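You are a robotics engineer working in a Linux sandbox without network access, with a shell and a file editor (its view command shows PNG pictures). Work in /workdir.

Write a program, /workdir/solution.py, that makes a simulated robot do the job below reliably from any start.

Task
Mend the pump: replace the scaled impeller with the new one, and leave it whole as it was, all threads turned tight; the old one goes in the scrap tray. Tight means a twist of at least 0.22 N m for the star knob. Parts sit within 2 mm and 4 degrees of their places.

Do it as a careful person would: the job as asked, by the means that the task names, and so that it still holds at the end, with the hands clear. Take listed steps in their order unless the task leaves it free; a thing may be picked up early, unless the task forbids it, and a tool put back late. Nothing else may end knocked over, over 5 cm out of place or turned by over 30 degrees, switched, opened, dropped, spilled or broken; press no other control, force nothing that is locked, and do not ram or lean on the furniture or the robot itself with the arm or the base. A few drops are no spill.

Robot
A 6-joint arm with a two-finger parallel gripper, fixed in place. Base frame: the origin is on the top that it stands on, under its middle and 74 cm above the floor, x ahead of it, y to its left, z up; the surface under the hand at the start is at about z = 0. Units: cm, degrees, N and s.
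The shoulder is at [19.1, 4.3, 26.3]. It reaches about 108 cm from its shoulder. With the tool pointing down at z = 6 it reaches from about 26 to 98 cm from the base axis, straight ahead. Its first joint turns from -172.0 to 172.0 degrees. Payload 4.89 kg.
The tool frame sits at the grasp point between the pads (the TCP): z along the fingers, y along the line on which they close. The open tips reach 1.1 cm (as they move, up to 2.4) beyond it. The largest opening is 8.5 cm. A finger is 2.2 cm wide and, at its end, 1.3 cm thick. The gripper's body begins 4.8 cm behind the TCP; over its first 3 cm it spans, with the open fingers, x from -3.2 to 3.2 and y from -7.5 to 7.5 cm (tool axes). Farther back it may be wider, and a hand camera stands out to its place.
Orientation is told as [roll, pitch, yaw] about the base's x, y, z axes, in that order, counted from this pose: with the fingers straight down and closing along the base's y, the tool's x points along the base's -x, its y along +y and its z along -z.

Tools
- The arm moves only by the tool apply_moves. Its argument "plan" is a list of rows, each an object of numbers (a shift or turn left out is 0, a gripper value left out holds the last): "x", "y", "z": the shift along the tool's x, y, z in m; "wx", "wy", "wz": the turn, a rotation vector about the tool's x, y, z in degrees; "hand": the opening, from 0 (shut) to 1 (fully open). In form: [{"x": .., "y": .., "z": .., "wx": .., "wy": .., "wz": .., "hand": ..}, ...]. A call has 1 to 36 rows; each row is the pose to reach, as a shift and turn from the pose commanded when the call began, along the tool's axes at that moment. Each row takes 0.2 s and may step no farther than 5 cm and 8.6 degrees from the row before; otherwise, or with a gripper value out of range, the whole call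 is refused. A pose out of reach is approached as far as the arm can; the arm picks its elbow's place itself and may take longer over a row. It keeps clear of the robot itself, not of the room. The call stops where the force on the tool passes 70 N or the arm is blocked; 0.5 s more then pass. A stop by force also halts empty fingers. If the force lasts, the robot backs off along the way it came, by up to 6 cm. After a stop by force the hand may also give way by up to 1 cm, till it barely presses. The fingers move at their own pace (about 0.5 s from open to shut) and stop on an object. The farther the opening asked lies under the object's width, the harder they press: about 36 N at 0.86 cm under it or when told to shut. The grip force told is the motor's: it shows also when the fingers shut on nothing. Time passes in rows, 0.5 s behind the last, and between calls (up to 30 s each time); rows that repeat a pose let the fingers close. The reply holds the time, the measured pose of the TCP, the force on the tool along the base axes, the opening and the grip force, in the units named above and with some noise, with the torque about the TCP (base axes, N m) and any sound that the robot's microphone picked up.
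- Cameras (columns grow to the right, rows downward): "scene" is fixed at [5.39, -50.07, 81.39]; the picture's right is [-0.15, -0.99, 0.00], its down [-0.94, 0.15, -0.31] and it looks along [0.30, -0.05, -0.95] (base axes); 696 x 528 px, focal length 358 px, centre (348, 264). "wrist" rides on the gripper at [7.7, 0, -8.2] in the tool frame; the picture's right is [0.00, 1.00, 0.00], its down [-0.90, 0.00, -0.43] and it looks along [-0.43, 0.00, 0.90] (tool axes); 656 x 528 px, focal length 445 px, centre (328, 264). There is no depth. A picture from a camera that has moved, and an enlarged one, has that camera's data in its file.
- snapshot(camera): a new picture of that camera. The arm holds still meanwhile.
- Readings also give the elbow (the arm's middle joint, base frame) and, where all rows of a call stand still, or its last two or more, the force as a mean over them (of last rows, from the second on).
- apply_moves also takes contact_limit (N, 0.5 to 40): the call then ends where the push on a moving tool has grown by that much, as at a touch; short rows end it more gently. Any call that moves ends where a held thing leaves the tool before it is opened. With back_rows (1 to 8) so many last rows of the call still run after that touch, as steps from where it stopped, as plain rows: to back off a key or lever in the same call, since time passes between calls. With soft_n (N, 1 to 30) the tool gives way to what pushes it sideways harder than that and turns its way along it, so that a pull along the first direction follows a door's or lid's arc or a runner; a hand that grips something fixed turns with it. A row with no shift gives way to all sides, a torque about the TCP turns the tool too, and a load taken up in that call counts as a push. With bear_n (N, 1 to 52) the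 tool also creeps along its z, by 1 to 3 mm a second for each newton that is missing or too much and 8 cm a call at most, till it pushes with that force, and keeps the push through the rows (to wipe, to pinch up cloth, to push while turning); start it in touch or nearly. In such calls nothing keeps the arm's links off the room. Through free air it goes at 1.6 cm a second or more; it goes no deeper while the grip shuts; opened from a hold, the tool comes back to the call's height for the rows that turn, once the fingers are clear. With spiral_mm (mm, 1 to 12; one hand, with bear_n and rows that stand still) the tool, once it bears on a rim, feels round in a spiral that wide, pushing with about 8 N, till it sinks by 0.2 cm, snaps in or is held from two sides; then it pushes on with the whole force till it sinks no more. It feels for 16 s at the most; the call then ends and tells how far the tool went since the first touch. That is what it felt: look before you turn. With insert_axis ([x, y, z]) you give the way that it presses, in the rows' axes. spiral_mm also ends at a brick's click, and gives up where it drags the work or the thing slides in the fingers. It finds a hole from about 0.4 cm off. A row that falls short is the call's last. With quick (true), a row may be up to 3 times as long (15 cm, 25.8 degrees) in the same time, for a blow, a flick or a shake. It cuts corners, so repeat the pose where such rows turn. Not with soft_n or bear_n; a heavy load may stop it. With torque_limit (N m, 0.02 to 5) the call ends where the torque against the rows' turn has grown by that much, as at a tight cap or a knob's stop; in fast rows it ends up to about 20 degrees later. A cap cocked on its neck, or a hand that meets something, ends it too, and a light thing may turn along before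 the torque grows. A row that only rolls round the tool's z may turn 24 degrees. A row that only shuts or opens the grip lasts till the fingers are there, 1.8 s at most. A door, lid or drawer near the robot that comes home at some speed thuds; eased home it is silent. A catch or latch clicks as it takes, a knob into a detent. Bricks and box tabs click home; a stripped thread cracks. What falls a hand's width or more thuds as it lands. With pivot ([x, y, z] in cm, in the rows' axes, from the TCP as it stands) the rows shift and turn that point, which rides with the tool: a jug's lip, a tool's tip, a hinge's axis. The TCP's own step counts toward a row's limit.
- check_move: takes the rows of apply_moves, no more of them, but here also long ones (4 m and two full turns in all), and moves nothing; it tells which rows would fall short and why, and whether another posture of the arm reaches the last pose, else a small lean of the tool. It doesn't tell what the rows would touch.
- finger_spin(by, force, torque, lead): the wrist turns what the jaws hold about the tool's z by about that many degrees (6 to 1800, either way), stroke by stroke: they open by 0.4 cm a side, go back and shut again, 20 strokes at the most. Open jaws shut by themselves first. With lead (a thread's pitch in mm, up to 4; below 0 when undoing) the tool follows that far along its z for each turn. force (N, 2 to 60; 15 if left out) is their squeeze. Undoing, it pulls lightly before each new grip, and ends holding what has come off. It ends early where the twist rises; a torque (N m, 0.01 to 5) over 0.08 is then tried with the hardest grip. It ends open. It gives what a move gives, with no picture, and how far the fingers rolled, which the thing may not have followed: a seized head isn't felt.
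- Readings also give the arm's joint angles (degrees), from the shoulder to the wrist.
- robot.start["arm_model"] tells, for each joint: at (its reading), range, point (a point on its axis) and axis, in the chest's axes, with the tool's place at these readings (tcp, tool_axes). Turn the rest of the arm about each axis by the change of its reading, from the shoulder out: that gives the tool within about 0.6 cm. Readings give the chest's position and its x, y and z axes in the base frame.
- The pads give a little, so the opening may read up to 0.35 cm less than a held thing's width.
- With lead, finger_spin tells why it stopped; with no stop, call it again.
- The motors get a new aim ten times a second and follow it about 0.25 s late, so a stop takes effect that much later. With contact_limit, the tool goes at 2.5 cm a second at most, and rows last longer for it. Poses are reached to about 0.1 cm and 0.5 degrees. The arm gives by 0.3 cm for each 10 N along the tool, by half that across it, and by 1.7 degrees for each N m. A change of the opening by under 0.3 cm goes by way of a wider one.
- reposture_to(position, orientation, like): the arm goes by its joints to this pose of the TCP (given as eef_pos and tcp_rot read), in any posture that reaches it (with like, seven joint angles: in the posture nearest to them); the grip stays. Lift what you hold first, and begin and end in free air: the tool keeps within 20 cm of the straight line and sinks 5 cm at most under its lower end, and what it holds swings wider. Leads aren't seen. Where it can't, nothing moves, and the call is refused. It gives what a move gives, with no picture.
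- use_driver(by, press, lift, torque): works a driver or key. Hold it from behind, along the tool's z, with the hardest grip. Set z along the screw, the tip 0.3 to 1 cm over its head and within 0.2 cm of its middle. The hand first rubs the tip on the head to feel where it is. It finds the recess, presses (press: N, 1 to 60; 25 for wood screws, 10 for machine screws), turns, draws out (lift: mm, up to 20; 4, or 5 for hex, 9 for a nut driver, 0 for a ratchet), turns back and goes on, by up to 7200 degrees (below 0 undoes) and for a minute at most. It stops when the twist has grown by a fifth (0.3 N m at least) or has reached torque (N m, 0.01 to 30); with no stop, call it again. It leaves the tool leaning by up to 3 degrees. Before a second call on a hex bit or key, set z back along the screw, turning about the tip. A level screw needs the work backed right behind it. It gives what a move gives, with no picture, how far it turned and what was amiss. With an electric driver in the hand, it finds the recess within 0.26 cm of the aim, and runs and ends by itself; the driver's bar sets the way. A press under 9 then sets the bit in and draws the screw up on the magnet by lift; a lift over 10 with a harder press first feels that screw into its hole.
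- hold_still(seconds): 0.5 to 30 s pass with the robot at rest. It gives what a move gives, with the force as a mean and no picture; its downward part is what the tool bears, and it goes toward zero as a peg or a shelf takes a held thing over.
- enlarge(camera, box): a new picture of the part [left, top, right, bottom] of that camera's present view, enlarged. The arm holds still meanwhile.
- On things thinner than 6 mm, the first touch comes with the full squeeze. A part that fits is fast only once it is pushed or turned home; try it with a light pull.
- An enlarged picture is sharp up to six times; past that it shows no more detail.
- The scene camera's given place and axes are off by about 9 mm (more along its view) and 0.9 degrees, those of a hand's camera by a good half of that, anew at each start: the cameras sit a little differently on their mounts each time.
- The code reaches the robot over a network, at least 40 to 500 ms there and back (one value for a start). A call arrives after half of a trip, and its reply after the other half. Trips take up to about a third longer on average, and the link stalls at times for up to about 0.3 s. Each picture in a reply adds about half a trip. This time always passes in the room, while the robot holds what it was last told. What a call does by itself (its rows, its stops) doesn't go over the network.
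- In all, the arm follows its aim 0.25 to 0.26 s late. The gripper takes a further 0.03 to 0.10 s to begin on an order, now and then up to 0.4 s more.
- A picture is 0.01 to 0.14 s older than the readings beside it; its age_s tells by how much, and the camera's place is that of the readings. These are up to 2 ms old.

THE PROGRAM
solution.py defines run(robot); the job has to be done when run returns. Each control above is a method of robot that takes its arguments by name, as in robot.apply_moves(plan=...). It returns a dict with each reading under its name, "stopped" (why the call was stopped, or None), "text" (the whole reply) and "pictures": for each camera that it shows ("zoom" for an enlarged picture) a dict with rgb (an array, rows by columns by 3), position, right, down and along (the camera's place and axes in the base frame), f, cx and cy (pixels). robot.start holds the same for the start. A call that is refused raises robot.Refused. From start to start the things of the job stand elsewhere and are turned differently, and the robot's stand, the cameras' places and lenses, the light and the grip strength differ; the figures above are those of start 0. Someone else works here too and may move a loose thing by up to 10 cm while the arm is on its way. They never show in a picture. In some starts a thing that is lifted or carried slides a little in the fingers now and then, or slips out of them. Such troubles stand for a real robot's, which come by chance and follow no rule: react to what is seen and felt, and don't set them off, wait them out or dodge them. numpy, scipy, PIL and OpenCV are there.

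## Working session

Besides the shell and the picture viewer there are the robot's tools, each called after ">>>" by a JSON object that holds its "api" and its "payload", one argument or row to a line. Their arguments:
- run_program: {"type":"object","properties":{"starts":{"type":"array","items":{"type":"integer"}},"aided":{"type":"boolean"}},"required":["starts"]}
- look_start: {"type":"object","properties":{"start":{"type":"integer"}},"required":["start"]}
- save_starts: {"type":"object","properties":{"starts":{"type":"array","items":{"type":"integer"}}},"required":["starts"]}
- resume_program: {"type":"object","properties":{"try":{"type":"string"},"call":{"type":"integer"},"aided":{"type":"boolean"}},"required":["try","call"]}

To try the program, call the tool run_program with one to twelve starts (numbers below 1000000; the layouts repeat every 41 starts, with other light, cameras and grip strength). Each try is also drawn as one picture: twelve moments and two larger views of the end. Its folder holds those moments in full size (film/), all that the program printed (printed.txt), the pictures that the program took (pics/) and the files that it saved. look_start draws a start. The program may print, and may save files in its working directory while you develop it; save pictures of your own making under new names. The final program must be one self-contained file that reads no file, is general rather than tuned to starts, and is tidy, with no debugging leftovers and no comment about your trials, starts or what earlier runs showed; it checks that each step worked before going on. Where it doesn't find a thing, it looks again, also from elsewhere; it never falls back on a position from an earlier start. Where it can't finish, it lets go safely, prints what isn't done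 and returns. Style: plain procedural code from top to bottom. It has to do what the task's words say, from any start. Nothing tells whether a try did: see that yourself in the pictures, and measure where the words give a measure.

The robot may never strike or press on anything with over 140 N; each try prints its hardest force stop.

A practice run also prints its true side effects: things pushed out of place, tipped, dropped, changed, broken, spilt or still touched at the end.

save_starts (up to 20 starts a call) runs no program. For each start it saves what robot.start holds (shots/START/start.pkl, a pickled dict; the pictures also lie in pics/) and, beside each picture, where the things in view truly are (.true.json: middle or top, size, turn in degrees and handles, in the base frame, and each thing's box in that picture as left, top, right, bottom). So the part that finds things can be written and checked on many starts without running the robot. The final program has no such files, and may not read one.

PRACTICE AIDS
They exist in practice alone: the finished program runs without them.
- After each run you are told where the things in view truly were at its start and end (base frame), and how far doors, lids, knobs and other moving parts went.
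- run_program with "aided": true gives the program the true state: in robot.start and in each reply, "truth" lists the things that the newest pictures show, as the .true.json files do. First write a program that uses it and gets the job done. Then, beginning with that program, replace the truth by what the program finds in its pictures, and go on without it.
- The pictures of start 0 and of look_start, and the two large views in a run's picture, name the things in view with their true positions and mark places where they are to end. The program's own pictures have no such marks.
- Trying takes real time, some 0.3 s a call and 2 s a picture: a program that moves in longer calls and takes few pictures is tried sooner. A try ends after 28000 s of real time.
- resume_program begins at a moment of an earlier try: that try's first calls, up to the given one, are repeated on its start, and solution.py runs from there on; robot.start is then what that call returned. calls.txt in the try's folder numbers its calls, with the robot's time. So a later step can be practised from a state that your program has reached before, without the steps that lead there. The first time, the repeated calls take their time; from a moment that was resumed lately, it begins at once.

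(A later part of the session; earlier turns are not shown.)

>>> {"api": "run_program", "payload": {
  "starts": [12,0,42,43,44,45,50,51,54,55,70,74],
  "aided": true
}}

```text
start 12: the program ran to its end; ended at 228 s after 121 calls; force stops 0; side effects: none; picture: runs/015_start12/film.png
truly, at the start (base frame, cm): new impeller middle [65.5, 18.3, 3.5], turned 148.0 degrees; pump cover middle [50.0, 25.5, 13.1], turned 180.0 degrees; star knob middle [56.6, 25.5, 13.3], turned 180.0 degrees; star knob middle [43.4, 25.5, 13.3], turned 180.0 degrees; scaled impeller middle [50.0, 25.5, 9.4], turned 180.0 degrees; pump scrap top [34.7, 27.5, 0.4], turned -170.0 degrees; scrap tray middle [34.7, 27.5, 1.8], turned -170.0 degrees
truly, at the end (base frame, cm): new impeller middle [65.5, 18.3, 3.5], turned 148.0 degrees; pump cover middle [50.0, 25.5, 13.1], turned 180.0 degrees; star knob middle [56.6, 25.5, 13.4], turned -180.0 degrees; star knob middle [43.4, 25.5, 13.3], turned 118.0 degrees; pump scrap top [34.7, 27.5, 0.4], turned -170.0 degrees; scrap tray middle [34.7, 27.5, 1.8], turned -170.0 degrees; leaflet middle [64.0, -6.0, 13.3], turned -173.0 degrees

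start 0: the program ran to its end; ended at 173 s after 83 calls; force stops 0; side effects: none; picture: runs/015_start0/film.png
truly, at the start (base frame, cm): new impeller middle [15.7, -74.1, 3.5], turned 5.0 degrees; pump cover middle [30.5, -65.0, 13.1], turned 90.0 degrees; star knob middle [30.5, -71.6, 13.4], turned 90.0 degrees; star knob middle [30.5, -58.4, 13.4], turned 90.0 degrees; scaled impeller middle [30.5, -65.0, 9.4], turned 90.0 degrees; pump scrap top [30.6, -47.4, 0.4], turned 173.0 degrees; scrap tray middle [30.6, -47.4, 1.8], turned 173.0 degrees
truly, at the end (base frame, cm): new impeller middle [23.8, -38.6, 2.9], turned -33.0 degrees; pump cover middle [30.5, -65.0, 13.1], turned 90.0 degrees; star knob middle [30.5, -71.6, 13.4], turned 90.0 degrees; pump scrap top [30.9, -47.3, 0.4], turned 174.0 degrees; leaflet middle [-9.4, -57.4, 13.3], turned 89.0 degrees; scrap tray middle [30.9, -47.3, 1.8], turned 174.0 degrees

start 42: the program ran to its end; ended at 191 s after 101 calls; force stops 0; side effects: none; picture: runs/015_start42/film.png
truly, at the start (base frame, cm): new impeller middle [24.0, -86.3, 3.5], turned 20.0 degrees; pump cover middle [30.5, -65.0, 13.1], turned 90.0 degrees; star knob middle [30.5, -71.6, 13.4], turned 90.0 degrees; star knob middle [30.5, -58.4, 13.4], turned 90.0 degrees; scaled impeller middle [30.5, -65.0, 9.4], turned 90.0 degrees; pump scrap top [23.4, -43.1, 0.4], turned 62.0 degrees; leaflet middle [-0.6, -67.7, 13.3], turned 96.0 degrees; scrap tray middle [23.4, -43.1, 1.8], turned 62.0 degrees
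truly, at the end (base frame, cm): new impeller middle [18.2, -74.0, 3.0], turned 10.0 degrees; pump cover middle [30.5, -65.0, 13.1], turned 90.0 degrees; star knob middle [30.5, -71.6, 13.4], turned 90.0 degrees; star knob middle [30.5, -58.4, 13.4], turned 90.0 degrees; scaled impeller middle [30.5, -65.0, 9.4], turned 90.0 degrees; pump scrap top [23.4, -43.1, 0.4], turned 62.0 degrees; leaflet middle [-0.6, -67.7, 13.3], turned 96.0 degrees; scrap tray middle [23.4, -43.1, 1.8], turned 62.0 degrees
^^^^^^^^
  File "solution.py", line 1078, in run
    travel(job, overhead(job, job.hand[0], 30)); look(job)
    ~~~~~~^^^^^^^^^^^^^^^^^^^^^^^^^^^^^^^^^^^^^
  File "solution.py", line 512, in travel
    raise RuntimeError("the arm was stopped on its way")
RuntimeError: the arm was stopped on its way

start 43: the program ran to its end; ended at 307 s after 163 calls; force stops 0; side effects: none; picture: runs/015_start43/film.png
truly, at the start (base frame, cm): new impeller middle [13.1, -79.1, 3.5], turned 1.0 degrees; pump cover middle [30.4, -65.0, 13.1], turned 90.0 degrees; star knob middle [30.4, -71.6, 13.4], turned 90.0 degrees; star knob middle [30.4, -58.4, 13.4], turned 90.0 degrees; scaled impeller middle [30.4, -65.0, 9.4], turned 90.0 degrees; pump scrap top [15.6, -43.4, 0.4], turned 128.0 degrees; scrap tray middle [15.6, -43.4, 1.8], turned 128.0 degrees; leaflet middle [-7.8, -59.4, 13.3], turned 95.0 degrees
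truly, at the end (base frame, cm): new impeller middle [11.6, -64.9, 3.5], turned 0.0 degrees; pump cover middle [30.4, -65.0, 13.1], turned 90.0 degrees; star knob middle [30.4, -71.6, 13.4], turned 90.0 degrees; star knob middle [30.4, -58.4, 13.4], turned 90.0 degrees; scaled impeller middle [30.4, -65.0, 9.4], turned 90.0 degrees; leaflet middle [-7.8, -59.4, 13.3], turned 95.0 degrees; scrap tray middle [15.6, -43.4, 1.8], turned 128.0 degrees

start 44: the program ran to its end; ended at 322 s after 177 calls; force stops 0; side effects: none; picture: runs/015_start44/film.png
truly, at the start (base frame, cm): new impeller middle [13.1, -70.3, 3.5], turned 179.0 degrees; pump cover middle [30.5, -65.0, 13.1], turned 90.0 degrees; star knob middle [30.5, -71.6, 13.4], turned 90.0 degrees; star knob middle [30.5, -58.4, 13.4], turned 90.0 degrees; scaled impeller middle [30.5, -65.0, 9.4], turned 90.0 degrees; pump scrap top [25.2, -42.9, 0.4], turned 62.0 degrees; leaflet middle [-7.8, -75.1, 13.3], turned 85.0 degrees
truly, at the end (base frame, cm): new impeller middle [11.5, -65.1, 3.5], turned 180.0 degrees; pump cover middle [30.5, -65.0, 13.1], turned 90.0 degrees; star knob middle [30.5, -71.6, 13.4], turned 90.0 degrees; star knob middle [30.5, -58.4, 13.4], turned 90.0 degrees; scaled impeller middle [30.5, -65.0, 9.4], turned 90.0 degrees; pump scrap top [25.2, -42.9, 0.4], turned 62.0 degrees; leaflet middle [-7.8, -75.1, 13.3], turned 85.0 degrees; scrap tray middle [25.2, -42.9, 1.8], turned 62.0 degrees

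start 45: the program ran to its end; ended at 282 s after 171 calls; force stops 0; side effects: none; picture: runs/015_start45/film.png
truly, at the start (base frame, cm): new impeller middle [32.9, -82.2, 3.5], turned -63.0 degrees; pump cover middle [30.5, -65.0, 13.1], turned 90.0 degrees; star knob middle [30.5, -71.6, 13.4], turned 90.0 degrees; star knob middle [30.5, -58.4, 13.4], turned 90.0 degrees; scaled impeller middle [30.5, -65.0, 9.4], turned 90.0 degrees; pump scrap top [18.7, -44.5, 0.4], turned 77.0 degrees; leaflet middle [-4.5, -71.5, 13.3], turned 94.0 degrees; scrap tray middle [18.7, -44.5, 1.8], turned 77.0 degrees
truly, at the end (base frame, cm): new impeller middle [17.7, -78.9, 3.5], turned -63.0 degrees; pump cover middle [30.5, -65.0, 13.1], turned 90.0 degrees; star knob middle [30.5, -71.6, 13.4], turned 90.0 degrees; star knob middle [30.5, -58.4, 13.4], turned 90.0 degrees; scaled impeller middle [30.5, -65.0, 9.4], turned 90.0 degrees; pump scrap top [18.7, -44.5, 0.4], turned 77.0 degrees; leaflet middle [-4.5, -71.5, 13.3], turned 94.0 degrees; scrap tray middle [18.7, -44.5, 1.8], turned 77.0 degrees

start 50: the program ran to its end; ended at 320 s after 172 calls; force stops 0; side effects: none; picture: runs/015_start50/film.png
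truly, at the start (base frame, cm): new impeller middle [72.5, 7.7, 3.5], turned 144.0 degrees; pump cover middle [50.0, 20.5, 13.1], turned 180.0 degrees; star knob middle [56.6, 20.5, 13.3], turned 180.0 degrees; star knob middle [43.4, 20.5, 13.3], turned 180.0 degrees; pump scrap top [30.0, 23.1, 0.4], turned -147.0 degrees; scrap tray middle [30.0, 23.1, 1.8], turned -147.0 degrees
truly, at the end (base frame, cm): new impeller middle [69.0, 20.5, 3.5], turned 143.0 degrees; pump cover middle [50.0, 20.5, 13.1], turned 180.0 degrees; star knob middle [56.6, 20.5, 13.3], turned 180.0 degrees; star knob middle [43.4, 20.5, 13.3], turned 180.0 degrees; pump scrap top [30.0, 23.1, 0.4], turned -147.0 degrees; scrap tray middle [30.0, 23.1, 1.8], turned -147.0 degrees; leaflet middle [38.5, -6.7, 13.3], turned -175.0 degrees

start 51: the program ran to its end; ended at 292 s after 172 calls; force stops 0; side effects: none; picture: runs/015_start51/film.png
truly, at the start (base frame, cm): new impeller middle [68.8, 6.2, 3.5], turned 161.0 degrees; pump cover middle [50.0, 30.5, 13.1], turned 180.0 degrees; star knob middle [56.6, 30.5, 13.3], turned 180.0 degrees; star knob middle [43.4, 30.5, 13.3], turned 180.0 degrees; scaled impeller middle [50.0, 30.5, 9.4], turned 180.0 degrees; pump scrap top [33.1, 28.1, 0.4], turned -175.0 degrees; scrap tray middle [33.1, 28.1, 1.8], turned -175.0 degrees
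truly, at the end (base frame, cm): new impeller middle [69.0, 30.5, 3.5], turned 177.0 degrees; pump cover middle [50.0, 30.5, 13.1], turned 180.0 degrees; star knob middle [56.6, 30.5, 13.3], turned 180.0 degrees; star knob middle [43.4, 30.5, 13.3], turned 180.0 degrees; pump scrap top [33.1, 28.1, 0.4], turned -175.0 degrees; scrap tray middle [33.1, 28.1, 1.8], turned -175.0 degrees; leaflet middle [39.6, -2.9, 13.3], turned -174.0 degrees

start 54: the program ran to its end; ended at 286 s after 172 calls; force stops 0; side effects: none; picture: runs/015_start54/film.png
truly, at the start (base frame, cm): new impeller middle [83.5, 14.4, 3.5], turned 103.0 degrees; pump cover middle [55.0, 25.5, 13.1], turned -180.0 degrees; star knob middle [61.6, 25.5, 13.3], turned -180.0 degrees; star knob middle [48.4, 25.5, 13.3], turned -180.0 degrees; scaled impeller middle [55.0, 25.5, 9.4], turned 180.0 degrees; pump scrap top [38.6, 17.1, 0.4], turned 170.0 degrees; leaflet middle [45.3, -4.1, 13.3], turned 175.0 degrees; scrap tray middle [38.6, 17.1, 1.8], turned 170.0 degrees
truly, at the end (base frame, cm): new impeller middle [74.0, 25.5, 3.5], turned 99.0 degrees; pump cover middle [55.0, 25.5, 13.1], turned -180.0 degrees; star knob middle [61.6, 25.5, 13.3], turned -180.0 degrees; star knob middle [48.4, 25.5, 13.3], turned -180.0 degrees; pump scrap top [38.6, 17.1, 0.4], turned 170.0 degrees; scrap tray middle [38.6, 17.1, 1.8], turned 170.0 degrees; leaflet middle [45.3, -4.1, 13.3], turned 175.0 degrees

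start 55: the program ran to its end; ended at 376 s after 186 calls; force stops 0; side effects: none; picture: runs/015_start55/film.png
truly, at the start (base frame, cm): new impeller middle [50.0, 16.1, 3.5], turned -175.0 degrees; pump cover middle [50.0, 30.5, 13.1], turned -180.0 degrees; star knob middle [56.6, 30.5, 13.3], turned -180.0 degrees; star knob middle [43.4, 30.5, 13.3], turned -180.0 degrees; pump scrap top [35.0, 20.4, 0.4], turned -173.0 degrees; leaflet middle [56.2, -7.3, 13.3], turned -177.0 degrees
truly, at the end (base frame, cm): new impeller middle [55.0, 12.7, 3.0], turned 173.0 degrees; pump cover middle [50.0, 30.5, 13.1], turned -180.0 degrees; star knob middle [56.6, 30.5, 13.3], turned -180.0 degrees; star knob middle [43.4, 30.5, 13.3], turned -180.0 degrees; pump scrap top [35.0, 20.4, 0.4], turned -173.0 degrees; leaflet middle [56.2, -7.3, 13.3], turned -177.0 degrees; scrap tray middle [35.0, 20.4, 1.8], turned -173.0 degrees

start 70: the program ran to its end; ended at 282 s after 167 calls; force stops 0; side effects: none; picture: runs/015_start70/film.png
truly, at the start (base frame, cm): new impeller middle [53.4, -53.6, 3.5], turned -103.0 degrees; pump cover middle [39.3, -45.6, 13.1], turned 135.0 degrees; star knob middle [43.9, -50.3, 13.3], turned 135.0 degrees; star knob middle [34.6, -40.9, 13.3], turned 135.0 degrees; scaled impeller middle [39.3, -45.6, 9.4], turned 135.0 degrees; pump scrap top [15.1, -35.6, 0.4], turned 113.0 degrees; scrap tray middle [15.1, -35.6, 1.8], turned 113.0 degrees; leaflet middle [25.4, -76.9, 13.3], turned 150.0 degrees
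truly, at the end (base frame, cm): new impeller middle [39.2, -64.4, 3.5], turned -123.0 degrees; pump cover middle [39.3, -45.6, 13.1], turned 135.0 degrees; star knob middle [34.6, -40.9, 13.3], turned 135.0 degrees; pump scrap top [15.1, -35.6, 0.4], turned 113.0 degrees; leaflet middle [25.4, -76.9, 13.3], turned 150.0 degrees; scrap tray middle [15.1, -35.6, 1.8], turned 113.0 degrees

start 74: the program ran to its end; ended at 220 s after 111 calls; force stops 0; side effects: none; picture: runs/015_start74/film.png
truly, at the start (base frame, cm): new impeller middle [80.6, -43.8, 3.5], turned 7.0 degrees; pump cover middle [60.5, -24.4, 13.1], turned 135.0 degrees; star knob middle [65.1, -29.0, 13.3], turned 135.0 degrees; star knob middle [55.8, -19.7, 13.3], turned 135.0 degrees; scaled impeller middle [60.5, -24.4, 9.4], turned 135.0 degrees; pump scrap top [42.2, -12.7, 0.4], turned -42.0 degrees; scrap tray middle [42.2, -12.7, 1.8], turned -42.0 degrees
truly, at the end (base frame, cm): new impeller middle [54.3, -36.4, 3.0], turned 74.0 degrees; pump cover middle [60.5, -24.4, 13.1], turned 135.0 degrees; star knob middle [65.1, -29.0, 13.3], turned 135.0 degrees; scaled impeller middle [60.5, -24.4, 9.4], turned 135.0 degrees; leaflet middle [44.4, -58.2, 13.3], turned 122.0 degrees
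```

```bash
cd /workdir && ls && wc -l src/* dev/* && cat src/a_head.py src/b_vision.py
```

```text
dev
pics
runs
shots
solution.py
src
start0
     142 src/a_head.py
     253 src/b_vision.py
     154 src/c_motion.py
     173 src/d_finding.py
     151 src/e_handling.py
     177 src/f_job.py
       4 dev/L
    1259 dev/a.png
    7883 dev/b.png
      61 dev/base.py
       4 dev/build.sh
       1 dev/cal12.npy
      44 dev/geo.py
      13 dev/lib.py
   12568 dev/m0.png
   13055 dev/m12.png
   11976 dev/m18.png
   12101 dev/m24.png
   12760 dev/m30.png
    8135 dev/m36.png
   12937 dev/m6.png
       9 dev/mont.py
      10 dev/showlog.py
      26 dev/stats.py
       8 dev/t1.py
      15 dev/t2.py
      11 dev/t3.py
      10 dev/t4.py
      12 dev/t5.py
      19 dev/t6.py
      75 dev/trace.py
      13 dev/util.py
      18 dev/vis0.py
      52 dev/x1.py
      25 dev/x2.py
      29 dev/x3.py
   94183 total
"""Mend the spa pump: take it apart, swap the impeller, and build it up again.

Lengths are in cm and angles in degrees. A pose is a pair (position, rotation matrix).
The hand's frame lies at the TCP and is level with the base frame when the fingers point down:
they close along its y, and the camera stands out towards its -x.
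"""
from types import SimpleNamespace

import cv2
import numpy as np
from scipy.ndimage import distance_transform_edt
from scipy.optimize import least_squares
from scipy.spatial.transform import Rotation

UP = np.array([0.0, 0.0, 1.0])
LEVEL = np.eye(3)


# ---------------------------------------------------------------- geometry

def turn(vector):
    return Rotation.from_rotvec(vector, degrees=True).as_matrix()


def turn_of(rotation):
    return Rotation.from_matrix(rotation).as_rotvec(degrees=True)


def yawed(angle):
    return turn([0, 0, angle])


def yaw_of(rotation):
    """How far a frame's y axis is turned about the vertical."""
    return np.degrees(np.arctan2(-rotation[0, 1], rotation[1, 1]))


def tilt_of(rotation):
    return np.degrees(np.arccos(np.clip(rotation[2, 2], -1, 1)))


def wrap(angle, period=360):
    return (angle + period / 2) % period - period / 2


def ramp(values, low, high):
    return np.clip((values - low) / (high - low), 0, 1).astype(np.float32)


def at_height(point, z):
    return np.array([point[0], point[1], z], float)


def apart(a, b):
    """Level distance between points."""
    return np.linalg.norm(np.asarray(a)[..., :2] - np.asarray(b)[..., :2], axis=-1)


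def place(pose, points):
    return np.asarray(points, float) @ pose[1].T + pose[0]


def compose(first, second):
    return place(first, second[0]), first[1] @ second[1]


def inverse(pose):
    return -pose[0] @ pose[1], pose[1].T


def raised(pose, height):
    return pose[0] + height * UP, pose[1]


def box_corners(xs, ys, zs):
    return np.array([[x, y, z] for x in xs for y in ys for z in zs], float)


# ---------------------------------------------------------------- the things

def rim(z, radius, x=0.0, lobes=0.0, count=72):
    angle = np.arange(count) * 2 * np.pi / count
    radius = radius * (1 + lobes * np.cos(6 * angle))
    return np.c_[x + radius * np.sin(angle), radius * np.cos(angle), np.full(count, z)]


def drum(low, high, radius, x=0.0, lobes=0.0):
    return [rim(low, radius, x, lobes), rim(high, radius, x, lobes)]


def oblong(z, length, width):
    ring = rim(z, 1.0)
    ring[:, :2] *= [length / 2, width / 2] / np.linalg.norm(ring[:, :2], 16, axis=1, keepdims=True)
    return ring


# Each shape stands on z = 0. solids: pairs of rims that make up its outline; lines: rims that show on top;
# repeat: the turn after which it looks the same; width: between the fingers; hold: height of the TCP over its foot.
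KNOB = dict(
    name="star knob", colour="dark", height=2.7, radius=1.9, repeat=60, width=3.5, narrowest=1.0, hold=2.8,
    solids=np.array([drum(0, 1.55, 0.93), drum(1.55, 2.45, 1.73, lobes=0.09),
                     [rim(2.45, 1.73, lobes=0.09), rim(2.7, 1.54, lobes=0.09)]]),
    lines=[rim(2.7, 1.54, lobes=0.09)])
COVER = dict(
    name="cover", colour="grey", height=5.0, radius=7.8, repeat=180, width=4.45, narrowest=2.0, hold=4.6,
    solids=np.array([drum(0, 0.7, 4.0), drum(0.7, 1.3, 5.3), drum(1.3, 4.85, 2.25)]
                    + [drum(0.7, 1.4, radius, side * x) for side in (-1, 1) for radius, x in ((0.9, 5.5), (1.2, 6.6))]),
    lines=[rim(5.0, 1.6), rim(5.0, 2.1), rim(1.4, 0.38, 6.6, count=24), rim(1.4, 0.38, -6.6, count=24)])
IMPELLER = dict(
    name="new impeller", colour="blue", height=7.0, radius=3.5, repeat=0, width=2.2, narrowest=1.0, hold=7.4,
    solids=np.array([drum(0, 3.8, 1.5), drum(3.85, 4.0, 3.47), drum(4.0, 6.9, 1.1)]),
    lines=[rim(7.0, 1.02), rim(7.0, 0.39, count=24)])
SCALED = dict(IMPELLER, name="scaled impeller", colour="tan")
TRAY = dict(
    name="scrap tray", colour="red", height=3.5, radius=8.5, repeat=180,
    solids=np.array([[oblong(0, 14, 12), oblong(3.5, 14, 12)]]), lines=[])
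BARE_COVER = dict(COVER, solids=COVER["solids"][1:3], lines=COVER["lines"][:2])

# The pump: the height of each part's foot when it is in place, and the studs.
IMPELLER_SEAT, COVER_SEAT, KNOB_SEAT = 5.9, 10.6, 12.0
STUD_X, STUD_TOP, PUMP_TOP = 6.6, 13.0, 15.6
THREAD_START, PITCH, TIGHT = 12.6, 1.0, 0.3
TRAY_FLOOR = 0.4

# The hand: the tool's axes and the camera in the hand's frame.
TOOL_AXES = np.diag([-1.0, 1.0, -1.0])
CAMERA_AT = np.array([-7.7, 0.0, 8.3])
CAMERA_AXES = np.array([[0, 1, 0], [0.9026, 0, 0.4305], [0.4305, 0, -0.9026]])
HAND_HULL = np.vstack([box_corners((-1.8, 1.8), (-5, 5), (-2,)), box_corners((-2, 2), (-7, 7), (1.5,)),
                       box_corners((-4, 0, 4), (-8.5, 8.5), (4.3,)), box_corners((-11, -8, -5), (-4, 0, 4), (5.5,))])
WIDEST = 8.5

# The arm: from shoulder to wrist, how far the wrist lies beside the arm's plane, and how far it may turn.
ARM_LENGTH, WRIST_OFFSET, WRIST_RANGE = 81.7, 13.3, 160

# The share of an outline that has to lie on edges for a thing to count as seen.
PUMP_MATCH, PART_MATCH = 0.45, 0.5


def tip_reach(opening):
    """How far the finger tips reach beyond the TCP at this opening."""
    return np.sqrt(5.7 ** 2 - (opening / 2 - 0.63) ** 2) - 3.3


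# ---------------------------------------------------------------- pictures

def colour_maps(rgb):
    """How much each pixel looks like each material. The wooden top serves as the colour reference."""
    logs = np.log(cv2.GaussianBlur(rgb.astype(np.float32), (0, 0), 0.8) + 6)
    warm, yellow, light = logs[..., 0] - logs[..., 1], logs[..., 1] - logs[..., 2], logs[..., 1]
    wood = (warm > 0.04) & (warm < 0.34) & (yellow > 0.22) & (yellow < 0.48) & (light > 4.3)
    if wood.mean() > 0.02:
        warm = warm - np.median(warm[wood]) + 0.17
        yellow = yellow - np.median(yellow[wood]) + 0.30
    light = light - (np.median(light[wood]) if wood.mean() > 0.02 else 5.0)
    neutral = ramp(warm + yellow, 0.36, 0.22) * ramp(warm + yellow, -0.3, -0.15)
    woody = ramp(abs(warm - 0.18), 0.14, 0.09) * ramp(yellow, 0.15, 0.22)
    black = ramp(light, -1.1, -1.5) * ramp(warm, 0.5, 0.3) * ramp(warm + yellow, -0.5, -0.3)
    return dict(wood=woody * ramp(light, -1.0, -0.7),
                tan=ramp(warm, 0.4, 0.3) * ramp(yellow, 0.12, 0.22) * ramp(light, -2.0, -1.5),
                grey=neutral * ramp(light, -0.65, -0.3),
                dark=np.maximum(neutral * ramp(light, -0.03, -0.28), black),
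                blue=ramp(warm + yellow, -0.25, -0.45) * ramp(warm, -0.03, -0.1),
                red=ramp(warm, 0.42, 0.6))


def camera_of(picture, mount):
    """The camera's place and axes, corrected by a shift and a turn in its own frame."""
    u, _, v = np.linalg.svd(np.array([picture["right"], picture["down"], picture["along"]], float))
    axes = u @ v
    return dict(origin=np.asarray(picture["position"], float) + mount[:3] @ axes, axes=turn(mount[3:]) @ axes,
                f=picture["f"], centre=np.array([picture["cx"], picture["cy"]]) - 0.5)


def project(camera, points):
    local = (points - camera["origin"]) @ camera["axes"].T
    return camera["centre"] + camera["f"] * local[..., :2] / np.maximum(local[..., 2:], 0.5)


def hide(view, points):
    """Leave out of a view what lies behind these points."""
    pixels = np.clip(project(view, points.reshape(-1, 3)), -4000, 4000)
    cv2.fillConvexPoly(view["clear"], cv2.convexHull(pixels.round().astype(np.int32)), 0)


def view_of(picture, mount=np.zeros(6), opening=None):
    """A picture made ready for measuring. With an opening it is the hand's, and the fingers are left out."""
    rgb = np.asarray(picture["rgb"])
    view = dict(camera_of(picture, mount), **colour_maps(rgb), picture=picture,
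                smooth=cv2.GaussianBlur(rgb.astype(np.float32), (0, 0), 0.6), clear=np.zeros(rgb.shape[:2], np.float32))
    view["clear"][3:-3, 3:-3] = 1
    if opening is not None:
        given = camera_of(picture, np.zeros(6))
        rotation = given["axes"].T @ CAMERA_AXES
        view["hand"] = (given["origin"] - rotation @ CAMERA_AT, rotation)
        tip, inner = -tip_reach(opening), opening / 2
        for side in (-1, 1):
            finger = box_corners((-1.15, 1.15), side * np.array([inner - 0.08, inner + 1.4]), (tip - 0.1, tip + 5.0))
            link = box_corners((-1.5, 1.5), side * np.array([inner + 0.2, inner + 3.9]), (tip + 4.1, 4.5))
            hide(view, place(view["hand"], finger))
            hide(view, place(view["hand"], link))
    return view


def sample(image, pixels):
    """Values of an image at (column, row) positions; 0 outside of it."""
    flat = np.asarray(pixels, np.float32).reshape(len(pixels), -1, 2)
    values = cv2.remap(image, flat[..., 0], flat[..., 1], cv2.INTER_LINEAR, borderMode=cv2.BORDER_CONSTANT)
    return values.reshape(pixels.shape[:-1] + image.shape[2:])


def silhouette(flat_solids, size):
    """The area that solids cover, given their rims in pixels."""
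    mask = np.zeros(size, np.uint8)
    for low, high in np.round(np.clip(flat_solids, -4000, 4000) * 16).astype(np.int32):
        for cap in (low, high):
            cv2.fillPoly(mask, [cap], 1, shift=4)
        for quad in np.stack([low, np.roll(low, 3, 0), np.roll(high, 3, 0), high], 1)[::3]:
            cv2.fillConvexPoly(mask, quad, 1, shift=4)
    return mask.astype(np.float32)


# ---------------------------------------------------------------- fine fit on edges

def outline(view, shape, pose):
    """Points of the shape (in its own frame) that show as edges, with their normals in the picture."""
    mask = silhouette(project(view, place(pose, shape["solids"])), view["clear"].shape)
    eye = place(inverse(pose), view["origin"])
    points, tangents = [], []
    for low, high in shape["solids"]:
        along = np.roll(low, -1, 0) - np.roll(low, 1, 0)
        facing = (np.cross(high - low, along) * (eye - low)).sum(1) > 0
        for ring, cap_facing in ((low, eye[2] < low[0, 2]), (high, eye[2] > high[0, 2])):
            points.append(ring[facing != cap_facing])
            tangents.append(along[facing != cap_facing])
        for i in np.flatnonzero(facing != np.roll(facing, 1)):
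            shares = np.linspace(0, 1, int((high[0, 2] - low[0, 2]) / 0.2) + 2)[1:-1, None]
            points.append(low[i] + shares * (high[i] - low[i]))
            tangents.append(np.tile(high[i] - low[i], (len(shares), 1)))
    contour = sum(map(len, points))
    for ring in shape["lines"]:
        if eye[2] - ring[0, 2] > 0.3 * np.linalg.norm(eye - ring.mean(0)):
            points.append(ring)
            tangents.append(np.roll(ring, -1, 0) - np.roll(ring, 1, 0))
    points, tangents = np.vstack(points), np.vstack(tangents)
    pixels = project(view, place(pose, points))
    along = project(view, place(pose, points + 0.01 * tangents)) - pixels
    normals = np.c_[-along[:, 1], along[:, 0]] / np.maximum(np.linalg.norm(along, axis=1, keepdims=True), 1e-9)
    covered = np.minimum(sample(mask, pixels + 2 * normals), sample(mask, pixels - 2 * normals)) > 0.5
    keep = (~covered | (np.arange(len(points)) >= contour)) & (sample(view["clear"], pixels) > 0.9)
    return points[keep], normals[keep]


def edges_near(view, pixels, normals, reach):
    """The best edge within reach pixels along each normal, and whether there is one."""
    steps = np.arange(-reach - 1.0, reach + 1.1, 0.5)
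    across = pixels[:, None] + steps[:, None] * normals[:, None]
    along = np.c_[normals[:, 1], -normals[:, 0]][:, None]
    profile = sum(sample(view["smooth"], across + k * along) for k in (-1, 0, 1)) / 3
    slope = np.linalg.norm(profile[:, 2:] - profile[:, :-2], axis=2) / np.sqrt(profile[:, 1:-1].mean(2) + 20)
    before, here, after = slope[:, :-2], slope[:, 1:-1], slope[:, 2:]
    strength = (here >= before) * (here > after) * here * (sample(view["clear"], across[:, 2:-2]) > 0.9)
    best = (np.sqrt(strength) * np.exp(-0.5 * (steps[2:-2] / reach) ** 2)).argmax(1)
    a, b, c, found = (values[np.arange(len(pixels)), best] for values in (before, here, after, strength))
    offset = steps[2:-2][best] + np.clip(0.25 * (a - c) / np.minimum(a - 2 * b + c, -1e-6), -0.5, 0.5)
    return pixels + offset[:, None] * normals, found > 0.35


def nudged(pose, shape, change):
    """A pose after a shift and a turn about the shape's upper middle."""
    pivot = place(pose, [0, 0, 0.7 * shape["height"]])
    rotation = turn(change[3:])
    return pivot + change[:3] + rotation @ (pose[0] - pivot), rotation @ pose[1]


def fit(view, shape, pose, freedom, reaches=(10, 7, 5, 3, 2, 2)):
    """Refine a pose on the picture's edges; freedom tells how far it may be off along and about each base axis.

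    Gives the share of the outline that lies on edges, and the pose."""
    change, stiffness, quality = np.zeros(6), np.asarray(freedom, float) ** -2, 0.0
    for reach in reaches:
        points, normals = outline(view, shape, nudged(pose, shape, change))
        if len(points) < 25:
            return 0.0, pose

        def pixels(values):
            return project(view, place(nudged(pose, shape, values), points))

        targets, found = edges_near(view, pixels(change), normals, reach)
        here = pixels(change)
        slopes = np.array([((pixels(change + step) - here) * normals).sum(1) for step in 0.01 * np.eye(6)]).T / 0.01
        for scale in (reach / 2, reach / 3, reach / 4):
            misses = ((targets - pixels(change)) * normals).sum(1)
            weighted = slopes.T * found / (1 + (misses / scale) ** 2) / (2 + reach)
            change += np.linalg.solve(weighted @ slopes + np.diag(stiffness), weighted @ misses - stiffness * change)
        quality = np.mean(found & (abs(((targets - pixels(change)) * normals).sum(1)) < 1.0))
    return quality, nudged(pose, shape, change)


def best_of(results):
    """The best of several (quality, pose)."""
    return max(results, key=lambda result: result[0], default=(0.0, None))


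def fit_upright(view, shape, pose, slack=1.0, lift=0.02):
    """Fit a standing shape that may be off by slack sideways and by lift in height. A knob may have any turn."""
    turns = (0, 20, 40) if shape["repeat"] == 60 else (0,)
    freedom = (slack, slack, lift, 0.1, 0.1, 20 if shape["repeat"] else 0.1)
    return best_of(fit(view, shape, (pose[0], yawed(angle) @ pose[1]), freedom) for angle in turns)


def colour_share(view, shape, pose, colour):
    """How much of the shape's visible area has this colour."""
    area = silhouette(project(view, place(pose, shape["solids"])), view["clear"].shape) * view["clear"]
    return (area * view[colour]).sum() / max(area.sum(), 1)


# ---------------------------------------------------------------- coarse search on a level grid

def level_grid(centre, radius, cell):
    steps = np.arange(-round(radius / cell), round(radius / cell) + 1) * cell
    x, y = np.meshgrid(centre[0] + steps, centre[1] + steps)
    return np.dstack([x, y, np.zeros_like(x)])


def plan_of(view, colour, grid, z):
    """A colour map laid flat on the level z, where the picture shows that level at all, and z."""
    pixels = project(view, grid + z * UP)
    seen = sample(view["clear"], pixels)
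    return sample(view[colour], pixels) * seen, seen, z


def match(view, plan, solids, centre, cell):
    """For each cell of a plan: how well solids, shifted there from the centre, fill that colour and stand out."""
    rays = solids - view["origin"]
    flat = (view["origin"] + rays * (plan[2] - view["origin"][2]) / rays[..., 2:] - centre)[..., :2] / cell
    band = max(1, round(0.8 / cell))
    half = int(min(np.abs(flat).max(), 20 / cell)) + band + 2
    inside = silhouette(flat + half, (2 * half + 1, 2 * half + 1))
    around = cv2.dilate(inside, cv2.getStructuringElement(cv2.MORPH_ELLIPSE, (2 * band + 1,) * 2)) - inside
    means = []
    for kernel in (inside, around):
        colour, seen = (cv2.filter2D(layer, -1, kernel / max(kernel.sum(), 1), borderType=cv2.BORDER_CONSTANT)
                        for layer in plan[:2])
        means.append(colour / np.maximum(seen, 0.7))
    return means[0] - 0.7 * means[1]


def peaks(scores, rotations, grid, z, count, spacing):
    """The best (score, pose) that lie well apart, from one map of scores for each rotation."""
    score, found = scores.max(0), []
    for _ in range(count):
        row, column = np.unravel_index(score.argmax(), score.shape)
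        found.append((score[row, column], (at_height(grid[row, column], z), rotations[scores[:, row, column].argmax()])))
        score[apart(grid, grid[row, column]) < spacing] = -9
    return found


def search_pump(view, centre, radius, cell, count=1):
    """Likely poses of the cover on the whole pump: grey between two dark knobs, with wood around."""
    grid = level_grid(centre, radius + 14, cell)
    grey, dark = plan_of(view, "grey", grid, 12.5), plan_of(view, "dark", grid, 14.2)
    wood, seen = (cv2.blur(layer, (round(24 / cell),) * 2) for layer in plan_of(view, "wood", grid, 6.0)[:2])
    rotations, scores = [yawed(yaw) for yaw in range(0, 180, 6)], []
    for rotation in rotations:
        pose = (at_height(centre, COVER_SEAT), rotation)
        cover = match(view, grey, place(pose, COVER["solids"]), pose[0], cell)
        knobs = [match(view, dark, place(pose, [drum(2.9, 4.1, 1.7, x)]), pose[0], cell) for x in (-STUD_X, STUD_X)]
        scores.append(np.minimum.reduce([cover + 0.1] + knobs) + (cover + sum(knobs)) / 3)
    scores = np.array(scores) * ramp(wood / np.maximum(seen, 0.3), 0.1, 0.35) * (apart(grid, centre) <= radius)
    return peaks(scores, rotations, grid, COVER_SEAT, count, 10)


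def search_upright(view, shape, centre, radius, count=3):
    """The (quality, pose) of what looks like this shape standing near the centre, at the centre's height."""
    cell = max(0.2, shape["radius"] / 20, radius / 100)
    grid = level_grid(centre, radius + 2 * shape["radius"], cell)
    plan = plan_of(view, shape["colour"], grid, centre[2] + 0.6 * shape["height"])
    rotations = [yawed(yaw) for yaw in (range(0, 180, 6) if shape["repeat"] == 180 else [0])]
    found = []
    for score, pose in peaks(np.array([match(view, plan, place((centre, rotation), shape["solids"]), centre, cell)
                                       for rotation in rotations]) * (apart(grid, centre) <= radius),
                             rotations, grid, centre[2], count, shape["radius"]):
        if score > 0.25:
            found.append(fit_upright(view, shape, pose))
    return [(quality, pose) for quality, pose in found if colour_share(view, shape, pose, shape["colour"]) > 0.4]


def pump_marks(view, pose):
    """The quality and the top's middle of the cover and of each knob, near a pose of the whole pump."""
    fits = [fit(view, BARE_COVER, pose, (1, 1, 0.7, 0.1, 0.1, 0.1))]
    fits += [fit_upright(view, KNOB, (place((fits[0][1][0], pose[1]), [x, 0, KNOB_SEAT - COVER_SEAT]), LEVEL), 1, 0.3)
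             for x in (-STUD_X, STUD_X)]
    return ([quality for quality, _ in fits],
            np.array([place(found, shape["height"] * UP) for (_, found), shape in zip(fits, (COVER, KNOB, KNOB))]))
```

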